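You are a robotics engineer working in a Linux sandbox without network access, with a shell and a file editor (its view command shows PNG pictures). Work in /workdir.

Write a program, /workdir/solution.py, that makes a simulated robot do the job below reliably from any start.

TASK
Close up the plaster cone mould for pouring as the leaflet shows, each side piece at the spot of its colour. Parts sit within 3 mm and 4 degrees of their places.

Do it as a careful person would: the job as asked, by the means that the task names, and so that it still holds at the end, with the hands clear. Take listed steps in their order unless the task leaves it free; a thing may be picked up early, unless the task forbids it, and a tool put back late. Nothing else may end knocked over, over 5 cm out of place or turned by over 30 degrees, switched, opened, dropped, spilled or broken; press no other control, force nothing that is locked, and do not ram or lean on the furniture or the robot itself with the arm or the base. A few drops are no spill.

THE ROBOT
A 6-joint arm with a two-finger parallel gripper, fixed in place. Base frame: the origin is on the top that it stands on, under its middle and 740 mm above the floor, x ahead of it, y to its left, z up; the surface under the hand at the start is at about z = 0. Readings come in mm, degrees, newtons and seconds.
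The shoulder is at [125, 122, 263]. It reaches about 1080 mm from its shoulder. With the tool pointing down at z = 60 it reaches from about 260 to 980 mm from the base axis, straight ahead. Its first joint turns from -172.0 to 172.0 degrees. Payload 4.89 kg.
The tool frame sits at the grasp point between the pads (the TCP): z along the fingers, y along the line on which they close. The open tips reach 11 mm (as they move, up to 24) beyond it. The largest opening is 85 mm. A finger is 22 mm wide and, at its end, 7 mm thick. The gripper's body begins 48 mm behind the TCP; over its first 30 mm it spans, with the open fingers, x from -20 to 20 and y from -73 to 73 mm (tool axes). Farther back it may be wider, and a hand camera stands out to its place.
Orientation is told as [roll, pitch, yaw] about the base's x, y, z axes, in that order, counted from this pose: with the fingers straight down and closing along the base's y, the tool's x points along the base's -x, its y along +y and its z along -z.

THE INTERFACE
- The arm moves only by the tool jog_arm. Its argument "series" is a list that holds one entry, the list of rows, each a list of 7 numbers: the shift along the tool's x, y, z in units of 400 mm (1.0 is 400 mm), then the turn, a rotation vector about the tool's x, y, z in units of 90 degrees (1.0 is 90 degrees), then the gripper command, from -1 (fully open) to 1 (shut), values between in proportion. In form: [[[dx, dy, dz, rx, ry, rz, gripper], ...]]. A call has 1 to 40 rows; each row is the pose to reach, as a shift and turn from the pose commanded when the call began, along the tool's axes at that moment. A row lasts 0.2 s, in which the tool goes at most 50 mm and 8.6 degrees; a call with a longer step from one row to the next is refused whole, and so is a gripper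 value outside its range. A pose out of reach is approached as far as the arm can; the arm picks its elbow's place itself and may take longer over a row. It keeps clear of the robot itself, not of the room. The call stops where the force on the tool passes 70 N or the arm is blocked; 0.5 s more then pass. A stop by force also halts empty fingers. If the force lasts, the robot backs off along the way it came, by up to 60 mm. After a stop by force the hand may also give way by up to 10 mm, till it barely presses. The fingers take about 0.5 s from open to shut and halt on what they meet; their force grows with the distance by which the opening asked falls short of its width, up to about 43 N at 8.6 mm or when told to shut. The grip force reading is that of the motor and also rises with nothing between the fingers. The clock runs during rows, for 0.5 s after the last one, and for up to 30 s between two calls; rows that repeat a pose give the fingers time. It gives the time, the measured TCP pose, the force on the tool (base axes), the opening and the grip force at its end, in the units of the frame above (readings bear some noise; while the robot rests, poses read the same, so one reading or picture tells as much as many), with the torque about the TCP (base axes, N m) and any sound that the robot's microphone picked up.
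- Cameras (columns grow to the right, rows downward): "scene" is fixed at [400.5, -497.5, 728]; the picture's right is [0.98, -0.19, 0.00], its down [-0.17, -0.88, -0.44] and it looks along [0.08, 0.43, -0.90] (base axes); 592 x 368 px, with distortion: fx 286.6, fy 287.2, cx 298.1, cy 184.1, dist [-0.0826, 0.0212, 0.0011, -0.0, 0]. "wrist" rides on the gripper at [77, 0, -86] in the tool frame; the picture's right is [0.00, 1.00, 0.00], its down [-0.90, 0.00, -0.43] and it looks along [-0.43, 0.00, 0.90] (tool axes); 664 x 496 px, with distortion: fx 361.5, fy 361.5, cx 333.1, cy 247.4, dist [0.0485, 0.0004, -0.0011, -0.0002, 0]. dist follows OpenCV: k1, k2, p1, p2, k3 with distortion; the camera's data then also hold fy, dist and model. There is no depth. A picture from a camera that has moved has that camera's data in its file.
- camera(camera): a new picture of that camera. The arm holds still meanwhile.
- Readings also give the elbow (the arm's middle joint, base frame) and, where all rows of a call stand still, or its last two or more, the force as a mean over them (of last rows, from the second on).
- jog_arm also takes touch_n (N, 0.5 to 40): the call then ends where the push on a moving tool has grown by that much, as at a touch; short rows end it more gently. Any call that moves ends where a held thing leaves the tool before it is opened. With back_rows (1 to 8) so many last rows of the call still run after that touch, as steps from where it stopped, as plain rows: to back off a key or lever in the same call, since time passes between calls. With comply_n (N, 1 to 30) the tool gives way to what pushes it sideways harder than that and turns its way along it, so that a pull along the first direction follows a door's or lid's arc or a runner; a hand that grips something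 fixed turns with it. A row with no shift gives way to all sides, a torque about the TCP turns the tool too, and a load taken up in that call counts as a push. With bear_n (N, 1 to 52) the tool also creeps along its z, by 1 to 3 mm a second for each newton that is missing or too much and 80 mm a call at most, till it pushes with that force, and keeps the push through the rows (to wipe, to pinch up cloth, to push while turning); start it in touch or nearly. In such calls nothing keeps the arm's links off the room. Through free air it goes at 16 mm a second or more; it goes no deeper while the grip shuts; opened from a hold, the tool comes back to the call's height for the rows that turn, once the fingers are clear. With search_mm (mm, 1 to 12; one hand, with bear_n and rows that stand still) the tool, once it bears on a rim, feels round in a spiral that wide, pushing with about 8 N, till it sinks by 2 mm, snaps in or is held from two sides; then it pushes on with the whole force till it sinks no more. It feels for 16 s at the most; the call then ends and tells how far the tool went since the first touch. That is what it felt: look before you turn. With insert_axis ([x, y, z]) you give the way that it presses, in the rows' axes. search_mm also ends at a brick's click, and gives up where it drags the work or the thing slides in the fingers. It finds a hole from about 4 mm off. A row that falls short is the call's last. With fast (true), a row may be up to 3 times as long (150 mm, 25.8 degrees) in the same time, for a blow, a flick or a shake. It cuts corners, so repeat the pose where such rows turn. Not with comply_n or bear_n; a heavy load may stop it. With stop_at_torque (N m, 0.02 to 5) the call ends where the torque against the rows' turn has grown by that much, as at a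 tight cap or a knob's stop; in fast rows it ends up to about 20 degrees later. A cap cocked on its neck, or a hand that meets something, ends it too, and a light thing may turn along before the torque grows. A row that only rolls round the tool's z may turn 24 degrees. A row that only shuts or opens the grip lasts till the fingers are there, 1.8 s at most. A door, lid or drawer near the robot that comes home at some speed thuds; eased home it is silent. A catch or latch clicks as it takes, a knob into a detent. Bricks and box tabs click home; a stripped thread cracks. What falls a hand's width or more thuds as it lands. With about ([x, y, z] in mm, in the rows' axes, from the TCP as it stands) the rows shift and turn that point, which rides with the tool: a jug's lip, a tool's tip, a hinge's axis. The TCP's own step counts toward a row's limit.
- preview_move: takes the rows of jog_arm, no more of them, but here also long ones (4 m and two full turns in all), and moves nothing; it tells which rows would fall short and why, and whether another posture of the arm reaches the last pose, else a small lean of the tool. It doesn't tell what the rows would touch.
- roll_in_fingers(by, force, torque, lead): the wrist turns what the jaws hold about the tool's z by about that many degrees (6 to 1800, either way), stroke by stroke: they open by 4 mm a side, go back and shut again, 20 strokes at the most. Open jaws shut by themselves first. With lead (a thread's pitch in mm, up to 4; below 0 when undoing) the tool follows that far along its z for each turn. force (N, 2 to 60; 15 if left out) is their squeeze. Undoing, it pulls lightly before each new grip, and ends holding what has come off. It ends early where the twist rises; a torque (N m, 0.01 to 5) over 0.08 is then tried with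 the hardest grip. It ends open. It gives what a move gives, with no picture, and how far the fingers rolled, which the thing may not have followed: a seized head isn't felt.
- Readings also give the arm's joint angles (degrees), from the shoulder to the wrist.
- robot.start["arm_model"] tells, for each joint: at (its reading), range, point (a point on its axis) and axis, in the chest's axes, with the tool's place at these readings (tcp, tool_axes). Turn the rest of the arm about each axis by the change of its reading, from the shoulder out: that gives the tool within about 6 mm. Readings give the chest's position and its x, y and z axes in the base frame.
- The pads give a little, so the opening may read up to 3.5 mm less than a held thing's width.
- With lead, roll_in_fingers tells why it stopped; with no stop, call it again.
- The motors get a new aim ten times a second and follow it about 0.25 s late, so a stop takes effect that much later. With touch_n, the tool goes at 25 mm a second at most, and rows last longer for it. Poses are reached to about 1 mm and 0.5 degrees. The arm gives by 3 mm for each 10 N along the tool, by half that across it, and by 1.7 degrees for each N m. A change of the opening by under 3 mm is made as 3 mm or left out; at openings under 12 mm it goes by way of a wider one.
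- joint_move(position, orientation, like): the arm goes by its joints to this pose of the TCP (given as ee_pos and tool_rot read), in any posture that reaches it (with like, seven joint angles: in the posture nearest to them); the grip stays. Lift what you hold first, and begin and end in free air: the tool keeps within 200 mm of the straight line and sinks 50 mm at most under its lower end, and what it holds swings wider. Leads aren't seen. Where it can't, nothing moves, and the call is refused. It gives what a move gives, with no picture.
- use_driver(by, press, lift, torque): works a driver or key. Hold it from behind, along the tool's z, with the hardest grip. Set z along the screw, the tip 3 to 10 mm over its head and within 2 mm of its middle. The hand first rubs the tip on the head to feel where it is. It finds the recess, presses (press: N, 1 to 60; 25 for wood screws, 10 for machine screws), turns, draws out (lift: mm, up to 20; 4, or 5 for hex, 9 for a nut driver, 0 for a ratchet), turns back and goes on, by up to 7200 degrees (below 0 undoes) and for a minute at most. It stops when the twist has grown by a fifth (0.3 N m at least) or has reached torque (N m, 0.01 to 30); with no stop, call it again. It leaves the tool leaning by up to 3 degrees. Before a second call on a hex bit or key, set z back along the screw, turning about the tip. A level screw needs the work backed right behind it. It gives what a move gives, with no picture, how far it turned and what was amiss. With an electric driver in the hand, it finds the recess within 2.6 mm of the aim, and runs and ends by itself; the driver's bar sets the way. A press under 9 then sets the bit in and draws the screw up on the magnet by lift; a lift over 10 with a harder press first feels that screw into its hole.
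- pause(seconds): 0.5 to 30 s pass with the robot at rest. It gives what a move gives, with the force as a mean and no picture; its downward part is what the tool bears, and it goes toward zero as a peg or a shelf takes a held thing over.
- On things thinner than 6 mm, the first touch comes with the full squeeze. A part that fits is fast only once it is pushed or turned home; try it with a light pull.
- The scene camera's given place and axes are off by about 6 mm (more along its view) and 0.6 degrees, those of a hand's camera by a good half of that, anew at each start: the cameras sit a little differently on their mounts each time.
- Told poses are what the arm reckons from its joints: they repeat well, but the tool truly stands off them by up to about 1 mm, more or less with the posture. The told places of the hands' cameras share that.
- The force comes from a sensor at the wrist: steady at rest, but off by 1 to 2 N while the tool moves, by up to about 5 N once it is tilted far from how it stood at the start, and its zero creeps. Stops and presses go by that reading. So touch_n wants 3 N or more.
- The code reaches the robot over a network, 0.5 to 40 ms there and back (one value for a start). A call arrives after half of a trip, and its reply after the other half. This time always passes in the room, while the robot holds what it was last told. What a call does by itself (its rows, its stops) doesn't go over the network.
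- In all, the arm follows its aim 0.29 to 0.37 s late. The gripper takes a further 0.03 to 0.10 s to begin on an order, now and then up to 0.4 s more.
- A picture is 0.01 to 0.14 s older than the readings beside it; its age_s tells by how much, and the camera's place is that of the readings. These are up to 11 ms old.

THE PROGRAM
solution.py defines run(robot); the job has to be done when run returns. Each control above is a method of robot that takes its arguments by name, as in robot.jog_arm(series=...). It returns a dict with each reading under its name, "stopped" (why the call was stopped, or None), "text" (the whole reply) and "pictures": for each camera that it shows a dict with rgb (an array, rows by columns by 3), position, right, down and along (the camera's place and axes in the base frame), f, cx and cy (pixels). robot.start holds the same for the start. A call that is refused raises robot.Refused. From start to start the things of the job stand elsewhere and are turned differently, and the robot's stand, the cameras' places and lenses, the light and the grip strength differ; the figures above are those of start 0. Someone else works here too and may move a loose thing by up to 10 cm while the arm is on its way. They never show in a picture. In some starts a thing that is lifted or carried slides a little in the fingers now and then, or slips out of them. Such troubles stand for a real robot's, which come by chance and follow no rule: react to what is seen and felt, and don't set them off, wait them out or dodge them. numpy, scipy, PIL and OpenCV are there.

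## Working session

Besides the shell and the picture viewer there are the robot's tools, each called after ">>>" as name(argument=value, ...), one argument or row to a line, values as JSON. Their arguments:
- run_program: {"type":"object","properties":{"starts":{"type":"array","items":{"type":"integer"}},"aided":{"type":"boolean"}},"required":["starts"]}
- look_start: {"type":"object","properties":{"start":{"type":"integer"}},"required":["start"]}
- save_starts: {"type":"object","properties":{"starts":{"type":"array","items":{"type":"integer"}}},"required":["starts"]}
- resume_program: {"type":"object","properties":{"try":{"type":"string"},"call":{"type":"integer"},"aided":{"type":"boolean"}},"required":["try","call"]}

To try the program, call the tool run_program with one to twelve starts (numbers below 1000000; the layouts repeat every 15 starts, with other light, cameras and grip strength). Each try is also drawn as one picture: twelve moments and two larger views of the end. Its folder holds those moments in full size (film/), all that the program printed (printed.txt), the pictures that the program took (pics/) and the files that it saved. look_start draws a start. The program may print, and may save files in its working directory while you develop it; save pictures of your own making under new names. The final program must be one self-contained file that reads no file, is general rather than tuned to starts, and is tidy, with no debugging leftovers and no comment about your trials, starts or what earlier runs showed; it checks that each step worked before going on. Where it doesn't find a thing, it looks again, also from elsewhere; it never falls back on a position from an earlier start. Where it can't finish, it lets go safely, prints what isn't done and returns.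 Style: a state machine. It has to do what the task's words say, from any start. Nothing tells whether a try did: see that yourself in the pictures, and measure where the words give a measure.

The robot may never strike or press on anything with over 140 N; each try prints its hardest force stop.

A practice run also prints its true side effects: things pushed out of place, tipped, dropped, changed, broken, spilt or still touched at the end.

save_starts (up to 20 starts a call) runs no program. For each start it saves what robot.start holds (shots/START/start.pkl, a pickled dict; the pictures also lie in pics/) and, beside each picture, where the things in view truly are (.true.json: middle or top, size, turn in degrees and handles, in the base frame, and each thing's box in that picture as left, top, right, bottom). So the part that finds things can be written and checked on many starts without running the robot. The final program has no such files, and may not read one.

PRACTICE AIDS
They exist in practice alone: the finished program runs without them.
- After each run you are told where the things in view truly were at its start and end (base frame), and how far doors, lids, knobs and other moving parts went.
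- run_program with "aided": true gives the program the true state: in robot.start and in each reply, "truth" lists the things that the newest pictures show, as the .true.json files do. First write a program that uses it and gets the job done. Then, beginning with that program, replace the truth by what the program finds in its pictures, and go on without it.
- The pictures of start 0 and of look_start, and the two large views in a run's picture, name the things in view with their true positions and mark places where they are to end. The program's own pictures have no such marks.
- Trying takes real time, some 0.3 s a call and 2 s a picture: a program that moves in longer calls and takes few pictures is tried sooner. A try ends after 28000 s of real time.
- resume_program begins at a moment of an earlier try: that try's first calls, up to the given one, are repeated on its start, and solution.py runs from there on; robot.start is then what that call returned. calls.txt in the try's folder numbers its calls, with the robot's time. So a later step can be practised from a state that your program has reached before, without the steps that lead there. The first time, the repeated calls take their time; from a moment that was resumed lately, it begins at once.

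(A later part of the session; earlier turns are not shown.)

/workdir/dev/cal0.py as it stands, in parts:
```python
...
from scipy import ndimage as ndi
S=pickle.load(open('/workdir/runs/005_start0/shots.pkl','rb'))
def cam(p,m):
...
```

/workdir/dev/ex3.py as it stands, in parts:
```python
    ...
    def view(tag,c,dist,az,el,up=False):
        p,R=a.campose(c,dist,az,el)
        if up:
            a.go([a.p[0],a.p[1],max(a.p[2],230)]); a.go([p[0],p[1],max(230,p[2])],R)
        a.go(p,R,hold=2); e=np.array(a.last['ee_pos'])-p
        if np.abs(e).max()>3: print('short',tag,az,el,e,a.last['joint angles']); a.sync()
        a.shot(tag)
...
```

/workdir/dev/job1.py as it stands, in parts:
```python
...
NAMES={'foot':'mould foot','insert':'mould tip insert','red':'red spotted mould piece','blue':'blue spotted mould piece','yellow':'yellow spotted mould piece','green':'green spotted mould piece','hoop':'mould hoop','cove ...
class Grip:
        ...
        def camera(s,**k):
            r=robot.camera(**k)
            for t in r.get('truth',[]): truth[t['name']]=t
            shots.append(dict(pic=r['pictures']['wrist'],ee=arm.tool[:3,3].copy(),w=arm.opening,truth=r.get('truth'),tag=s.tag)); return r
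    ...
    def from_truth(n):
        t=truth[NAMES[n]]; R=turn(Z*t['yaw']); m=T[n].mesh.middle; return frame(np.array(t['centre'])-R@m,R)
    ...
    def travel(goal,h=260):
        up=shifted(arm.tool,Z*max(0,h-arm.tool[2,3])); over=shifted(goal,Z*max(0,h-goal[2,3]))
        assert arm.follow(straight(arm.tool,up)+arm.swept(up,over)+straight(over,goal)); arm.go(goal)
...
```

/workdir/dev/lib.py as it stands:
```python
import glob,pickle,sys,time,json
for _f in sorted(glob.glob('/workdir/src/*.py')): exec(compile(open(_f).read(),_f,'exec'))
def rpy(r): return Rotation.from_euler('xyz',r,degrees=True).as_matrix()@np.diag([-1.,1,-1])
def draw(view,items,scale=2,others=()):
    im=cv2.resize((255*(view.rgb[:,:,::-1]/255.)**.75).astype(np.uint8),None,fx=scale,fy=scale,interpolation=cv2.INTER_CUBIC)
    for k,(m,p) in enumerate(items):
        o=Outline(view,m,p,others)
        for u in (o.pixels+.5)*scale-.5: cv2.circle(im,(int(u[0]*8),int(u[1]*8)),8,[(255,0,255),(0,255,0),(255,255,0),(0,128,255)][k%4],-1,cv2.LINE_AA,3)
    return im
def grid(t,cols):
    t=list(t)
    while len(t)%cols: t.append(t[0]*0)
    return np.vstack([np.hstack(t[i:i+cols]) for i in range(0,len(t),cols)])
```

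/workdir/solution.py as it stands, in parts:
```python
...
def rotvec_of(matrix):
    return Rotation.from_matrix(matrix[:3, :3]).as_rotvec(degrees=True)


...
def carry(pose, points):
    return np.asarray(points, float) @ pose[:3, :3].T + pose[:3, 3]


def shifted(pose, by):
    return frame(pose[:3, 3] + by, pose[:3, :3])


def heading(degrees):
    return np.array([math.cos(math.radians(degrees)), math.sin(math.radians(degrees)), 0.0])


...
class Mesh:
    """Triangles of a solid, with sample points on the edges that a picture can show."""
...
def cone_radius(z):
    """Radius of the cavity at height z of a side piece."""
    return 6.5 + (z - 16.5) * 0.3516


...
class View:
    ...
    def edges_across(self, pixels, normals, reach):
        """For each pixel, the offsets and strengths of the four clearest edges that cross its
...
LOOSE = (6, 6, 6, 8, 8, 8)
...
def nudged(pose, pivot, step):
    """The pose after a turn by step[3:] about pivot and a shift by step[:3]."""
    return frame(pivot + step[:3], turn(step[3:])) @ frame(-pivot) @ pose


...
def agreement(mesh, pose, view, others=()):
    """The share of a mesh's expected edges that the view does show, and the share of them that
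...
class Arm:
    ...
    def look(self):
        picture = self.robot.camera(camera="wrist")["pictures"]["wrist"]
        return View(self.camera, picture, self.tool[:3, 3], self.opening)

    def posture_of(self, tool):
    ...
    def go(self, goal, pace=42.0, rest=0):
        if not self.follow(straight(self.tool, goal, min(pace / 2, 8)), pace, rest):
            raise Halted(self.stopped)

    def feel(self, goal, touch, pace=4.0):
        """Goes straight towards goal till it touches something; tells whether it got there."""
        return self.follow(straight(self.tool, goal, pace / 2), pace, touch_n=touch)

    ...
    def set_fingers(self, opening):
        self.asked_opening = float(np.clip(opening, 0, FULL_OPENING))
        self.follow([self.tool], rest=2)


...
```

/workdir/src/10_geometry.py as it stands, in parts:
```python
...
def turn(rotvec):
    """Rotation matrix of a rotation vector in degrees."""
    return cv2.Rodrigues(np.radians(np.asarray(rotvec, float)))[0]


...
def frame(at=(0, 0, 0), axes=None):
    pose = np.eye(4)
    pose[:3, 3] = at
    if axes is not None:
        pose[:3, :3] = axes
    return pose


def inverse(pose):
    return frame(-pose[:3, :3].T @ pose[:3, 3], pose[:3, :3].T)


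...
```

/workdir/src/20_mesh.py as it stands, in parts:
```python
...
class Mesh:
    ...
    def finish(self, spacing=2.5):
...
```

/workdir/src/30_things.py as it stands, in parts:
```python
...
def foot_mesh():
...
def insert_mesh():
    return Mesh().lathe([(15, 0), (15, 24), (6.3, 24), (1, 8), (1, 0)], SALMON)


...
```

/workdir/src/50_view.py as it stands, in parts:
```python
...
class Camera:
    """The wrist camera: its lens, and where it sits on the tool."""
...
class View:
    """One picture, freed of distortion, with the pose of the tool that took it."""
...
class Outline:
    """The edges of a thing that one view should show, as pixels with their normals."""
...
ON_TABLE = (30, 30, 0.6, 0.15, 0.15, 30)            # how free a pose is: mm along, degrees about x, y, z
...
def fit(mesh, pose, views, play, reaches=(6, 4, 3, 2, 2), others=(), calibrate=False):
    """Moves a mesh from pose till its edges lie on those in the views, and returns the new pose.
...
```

View /workdir/dev/img/z.png

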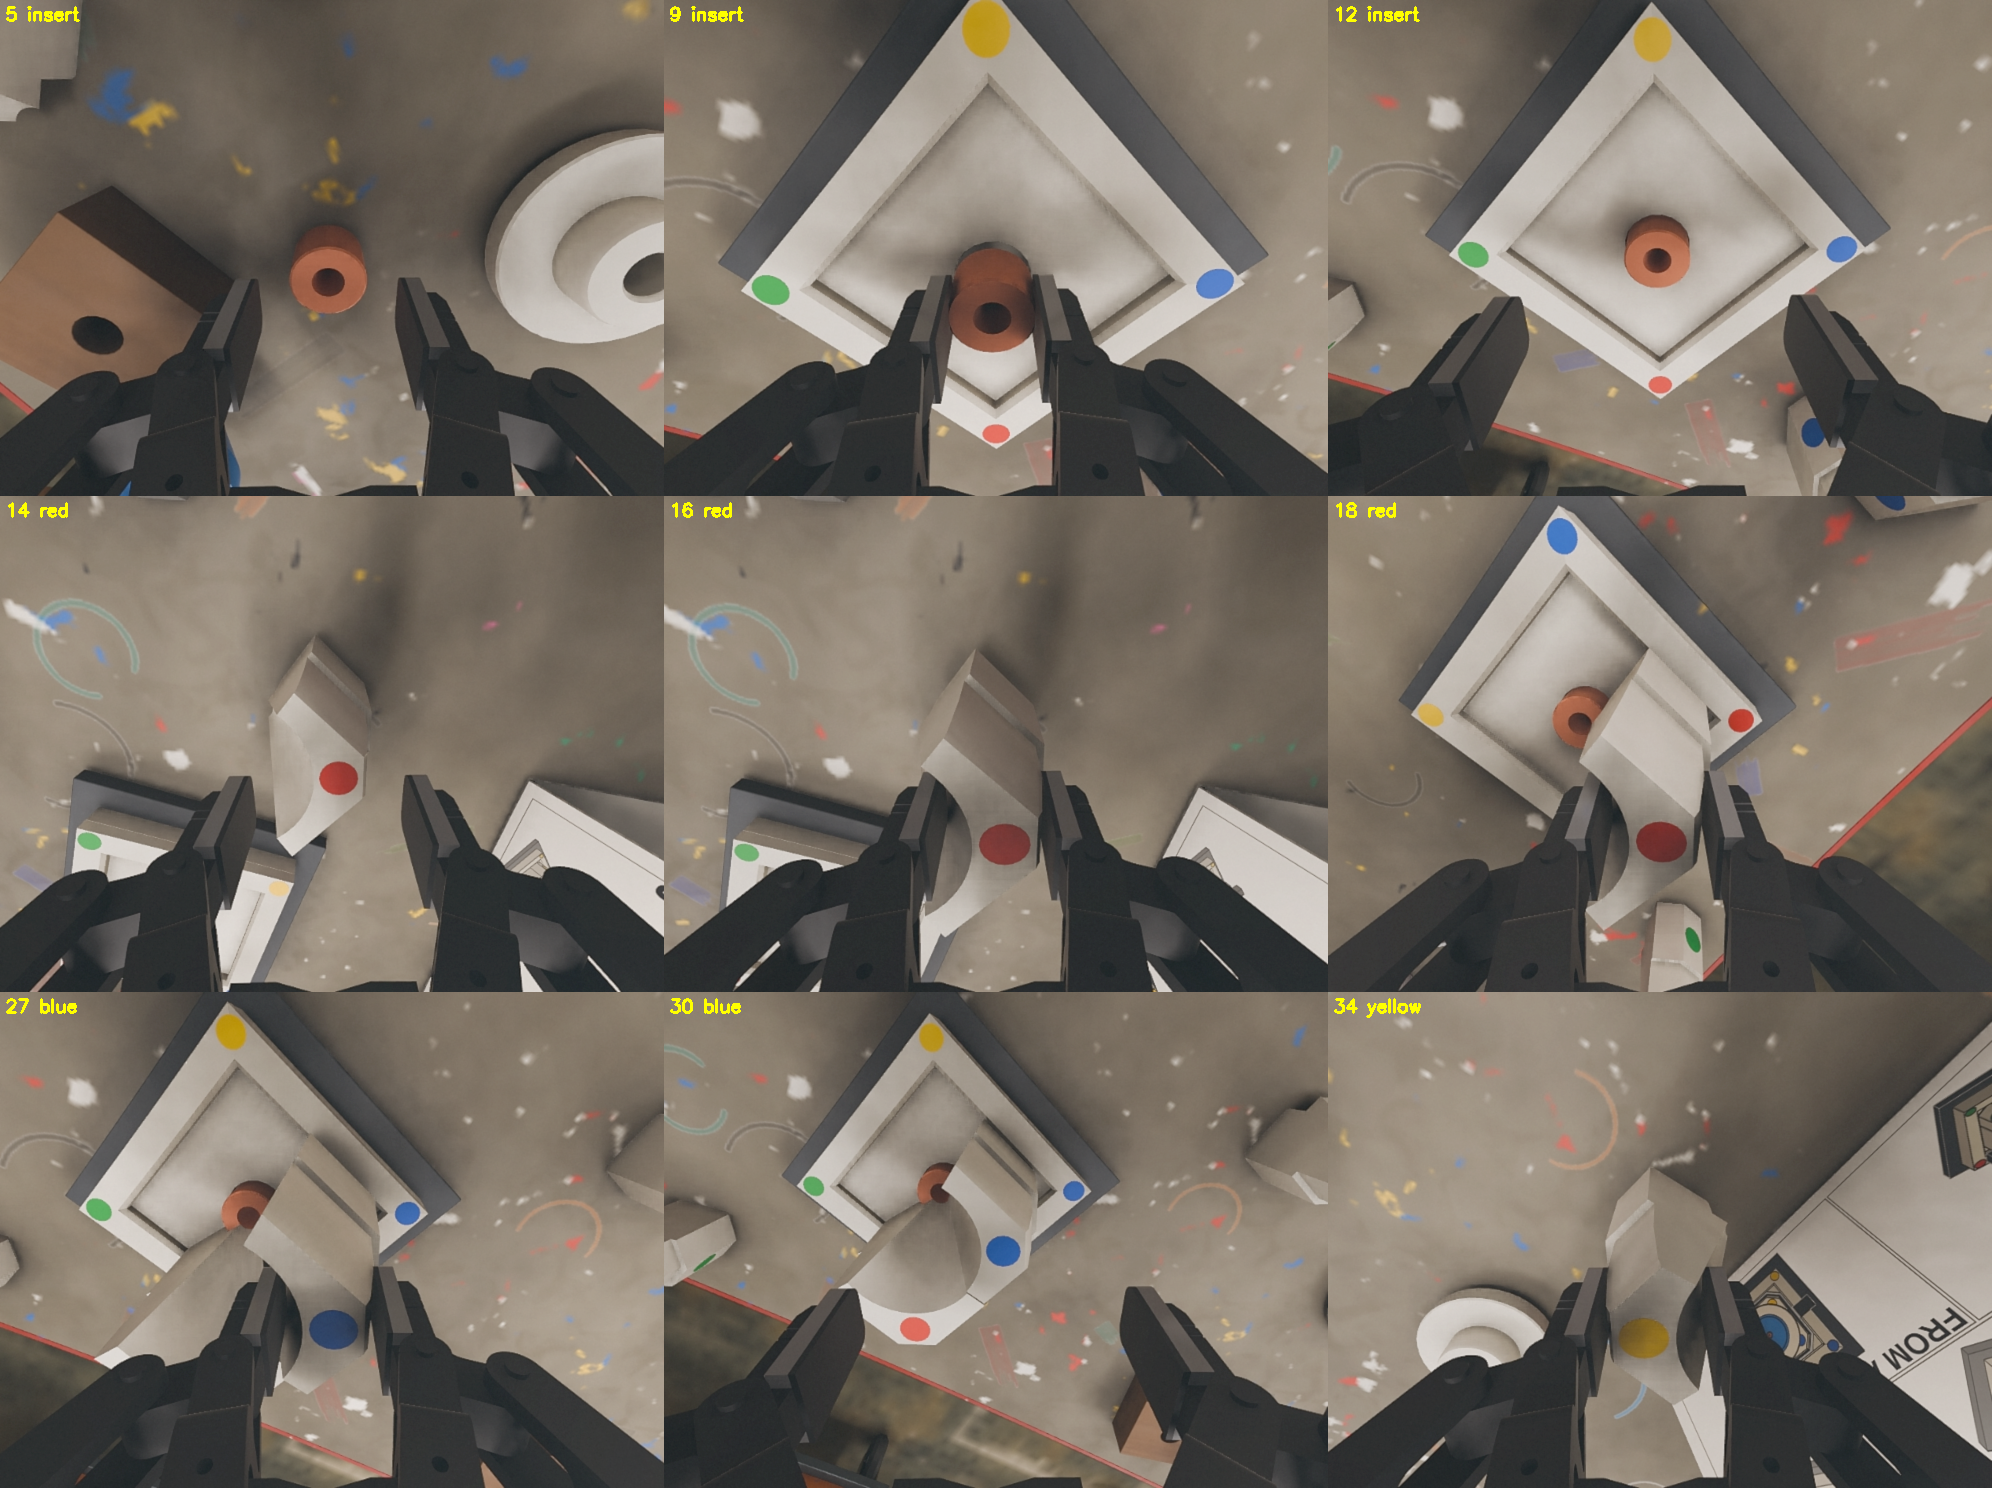

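```bash
cd /workdir && cat > dev/t9.py <<'E'
from lib import *
def load(run,start):
    S=pickle.load(open(f'/workdir/runs/{run}/shots.pkl','rb')); st=pickle.load(open(f'/workdir/shots/{start}/start.pkl','rb'))
    cam=Camera(st['pictures']['wrist'],frame(st['ee_pos'],rpy(st['tool_rot'])))
    return S,cam,[View(cam,s['pic'],s['ee'],s['w']) if s['pic']['rgb'].shape[1]==664 else None for s in S]
def zoom(view,mesh,pose,size=640,dots=True):
    o=Outline(view,mesh,pose); lo=o.pixels.min(0)-10; sz=np.ptp(o.pixels,axis=0).max()+20; s=size/sz
    im=cv2.warpAffine(view.rgb[:,:,::-1],np.array([[s,0,-s*lo[0]],[0,s,-s*lo[1]]]),(size,size),flags=cv2.INTER_CUBIC); im=(255*(im/255.)**.65).astype(np.uint8)
    if dots:
        for u in (o.pixels-lo)*s: cv2.circle(im,(int(u[0]*8),int(u[1]*8)),10,(255,0,255),-1,cv2.LINE_AA,3)
    return im
if __name__=='__main__':
    S,cam,V=load('010_start1',1)
    foot=foot_mesh().finish(); fp=fit(foot,frame([532,31,0],turn(Z*-60)),V[:4],ON_TABLE,(12,10,8,6,4,3,2,2),calibrate=True)
    m=insert_mesh().finish(); p=fit(m,frame([759,230,0]),V[4:6],ON_TABLE); print(p[:3,3])
    hold=inverse(V[6].tool)@p
    t=[zoom(V[i],m,q,dots=d) for d in (0,1) for i,q in ((5,p),(6,p),(8,V[8].tool@hold))]
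    cv2.imwrite('img/z.png',grid(t,3))
E
cd dev && python t9.py
```

```text
[ 7.58717350e+02  2.30198943e+02 -3.72412385e-01]
```

View /workdir/dev/img/z.png

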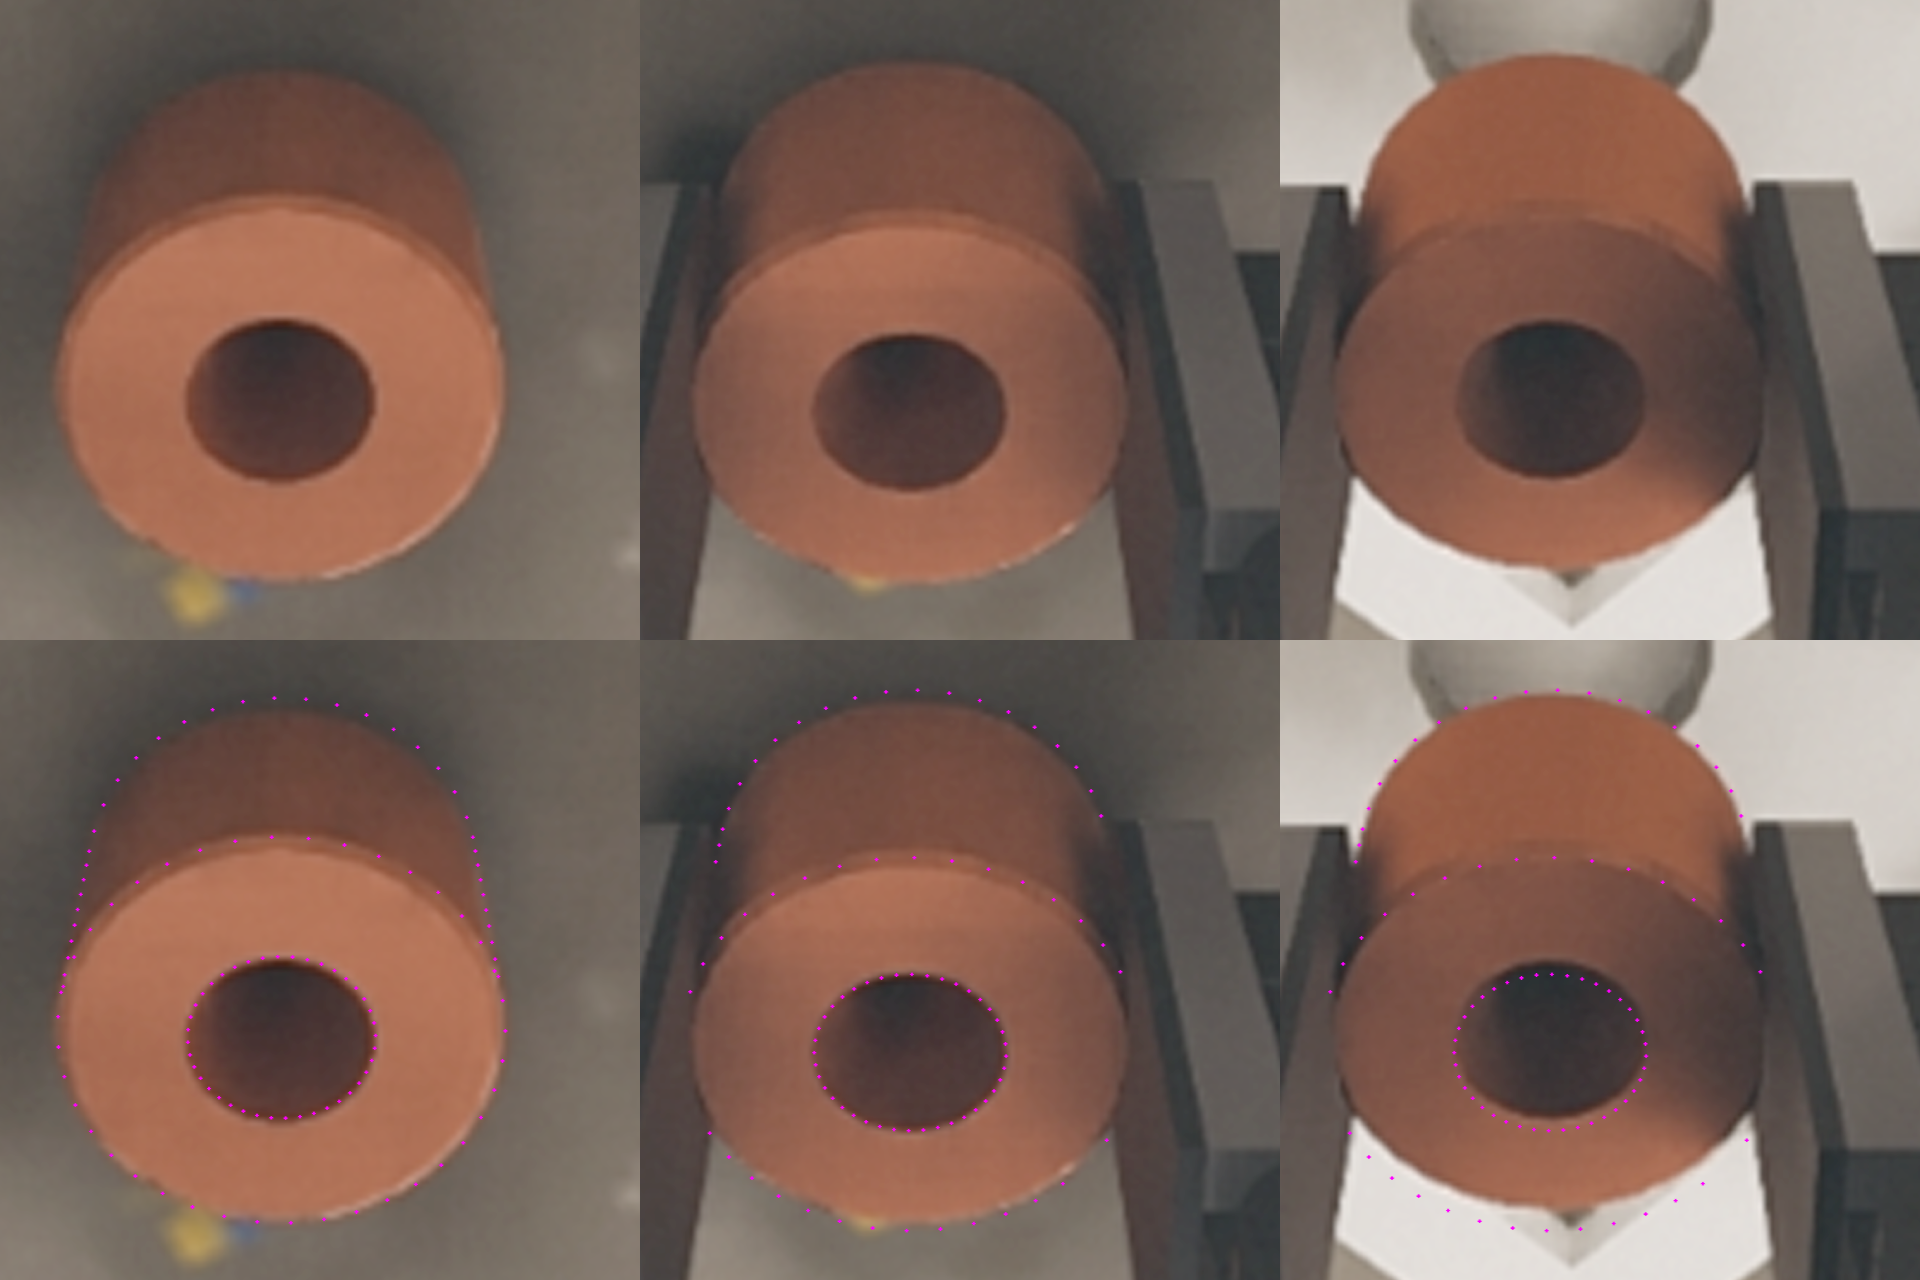

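```bash
cd /workdir && cat > dev/sf.py <<'E'
from t9 import *
def shapefit(build,par,groups,fixed=(),Rs=(4,3,3,2,2,2)):
    # groups: [pose, views, play]
    names=[k for k in par if k not in fixed]; n=len(names)
    for R in Rs:
        M=build(par).finish(1.5); a,b,f=M.sample_at; dP=[]
        for k in names:
            v=build({**par,k:par[k]+.01}).vertices; dP.append((v[a]+(v[b]-v[a])*f-M.points)/.01)
        J=[];O=[];W=[];K=np.ones(n+6*len(groups))*1.
        for gi,(pose,views,play) in enumerate(groups):
            K[n+6*gi:n+6*gi+6]=10/np.array(play)**2; piv=carry(pose,M.middle)
            for v in views:
                o=Outline(v,M,pose); off,st=v.edges_across(o.pixels,o.normals,R)
                loc=carry(inverse(v.pose),o.points); ac=o.normals*v.camera.focal/loc[:,2:]; pb=np.c_[ac,-(ac*loc[:,:2]).sum(1)/loc[:,2]]@v.pose[:3,:3].T
                j=np.zeros((len(pb),len(K)))
                for k in range(n): j[:,k]=((dP[k][o.edges]@pose[:3,:3].T)*pb).sum(1)
                j[:,n+6*gi:n+6*gi+6]=np.c_[pb,np.radians(np.cross(o.points-piv,pb))]
                J.append(j);O.append(off);W.append(o.lengths[:,None]/4*st**2/(st**2+64))
        J,O,W=map(np.vstack,(J,O,W)); x=np.zeros(len(K))
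        for wd in np.geomspace(.6,.25,8)*R:
            e=O-(J@x)[:,None]; t=W/(1+(e/wd)**2)**2; c=t.argmax(1)[:,None]; t,y=(np.take_along_axis(q,c,1)[:,0] for q in (t,O))
            x=np.linalg.solve(J.T@(J*t[:,None])+np.diag(K),J.T@(t*y))
        for k,d in zip(names,x): par[k]+=d
        for gi,g in enumerate(groups): g[0]=nudged(g[0],carry(g[0],M.middle),x[n+6*gi:n+6*gi+6])
    print({k:round(float(v),2) for k,v in par.items()},[g[0][:3,3].round(2) for g in groups])
    return build(par).finish()
def lathe(prof): return lambda p: Mesh().lathe([tuple(eval(c,{},p) if isinstance(c,str) else c for c in q) for q in prof],0)
def calibrated(run,start,idx,xy,yaw):
    S,cam,V=load(run,start); foot=foot_mesh().finish()
    fp=fit(foot,frame([*xy,0],turn(Z*yaw)),[V[i] for i in idx],ON_TABLE,(12,10,8,6,4,3,2,2),calibrate=True); return V,fp
if __name__=='__main__':
    V0,_=calibrated('005_start0',0,range(6),(436,-413),-173); V1,fp=calibrated('010_start1',1,range(4),(532,31),-60)
    G=[[frame([771,-205,0]),V0[62:68],ON_TABLE],[frame([758.7,230.2,0]),V1[4:7],ON_TABLE]]
    for g in G: g[0]=fit(insert_mesh().finish(),g[0],g[1],ON_TABLE)
    m=shapefit(lathe([('Rb',0),('R','zb'),('R','zt'),('Rt','H'),('Ri','H'),(1,8),(1,0)]),dict(Rb=13.5,R=14.9,zb=1.5,zt=23,Rt=14,H=24,Ri=6.3),G,fixed=('H',))
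    cv2.imwrite('img/z.png',grid([zoom(v,m,g[0],480) for g in G for v in g[1]][1:],4))
E
cd dev && python sf.py; cd /workdir; cat > dev/job2.py <<'E'
    try:
      for n in ('red','blue','yellow','green'):
       for lean,tz in ((0,69),(10,69),(10,60)):
        p=T[n]; w.tag=n
        out=heading(45+90*['red','blue','yellow','green'].index(n))
        ap=turn(np.cross(Z,out)*lean)@-Z; cl=turn(np.cross(Z,out)*lean)@out
        inner=math.sqrt(cone_radius(tz)**2-10**2); outer=56.4
        grips=[Grip(out*(inner+outer)/2+Z*tz,s*cl,ap,outer-inner,outer-inner+18) for s in (1,-1)]
        g=min(grips,key=lambda g:abs(arm.posture_of(p.pose@g.tool)[5]))
        depth=95-tz; arm.asked_opening=g.opening
        others=[t for t in T.values() if t is not p]
        travel(shifted(p.pose@g.tool,Z*(depth+20)),200); v=arm.look()
        if truth[NAMES[n]]['tilt']>5: print(n,'lies'); break
        p.pose=fit(p.mesh,from_truth(n),[v],ON_TABLE,(8,6,4,3,2,2),others)
        arm.go(shifted(p.pose@g.tool,Z*(depth+10)))
        ok=arm.feel(p.pose@g.tool,6,8); arm.set_fingers(0); print('==',n,lean,tz,ok,arm.opening,w.last['grip_force'],w.t)
        hold=inverse(arm.tool)@p.pose; home=p.pose
        def inhand(tag):
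            nonlocal hold
            v=arm.look(); old=v.tool@hold; p.pose=fit(p.mesh,old,[v],LOOSE,(14,10,8,6,4,3,2,2)); hold=inverse(v.tool)@p.pose
            R=v.tool[:3,:3].T
            print('   ',tag,(R@(p.middle-carry(old,p.mesh.middle))).round(1),(R@rotvec_of(p.pose@inverse(old))).round(1),np.round(agreement(p.mesh,p.pose,v),2),arm.opening); return v
        try:
            inhand('gripped'); arm.go(shifted(arm.tool,Z*30),15); inhand('lifted')
            arm.go(shifted(arm.tool,Z*110),PACE); inhand('up')
            travel(shifted(foot.pose@p.seat,Z*110)@inverse(hold),200); inhand('there')
            travel(shifted(home,Z*110)@inverse(hold),200); arm.go(shifted(home,Z*10)@inverse(hold)); inhand('back')
            arm.feel(shifted(home,-Z*3)@inverse(hold),6,3); arm.set_fingers(g.opening)
        except (Halted,AssertionError): print('    LOST',w.t)
        arm.go(shifted(arm.tool,Z*60))
    finally:
        pickle.dump(shots,open('shots.pkl','wb'))
PACE=42
E
(cat src/*.py; sed '/^    try:/,$d' dev/job1.py | sed "s/if r\['stopped'\] or 'reach' in r\['text'\]: print.*/if r['stopped'] and 'as was asked' not in r['stopped']: print('   !!',r['stopped'])/"; cat dev/job2.py) > solution.py
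```

```text
{'Rb': 13.0, 'R': 14.99, 'zb': 2.73, 'zt': 23.12, 'Rt': 14.92, 'H': 24.0, 'Ri': 6.33} [array([ 770.47, -204.6 ,   -0.9 ]), array([ 7.5887e+02,  2.3027e+02, -7.4000e-01])]
```

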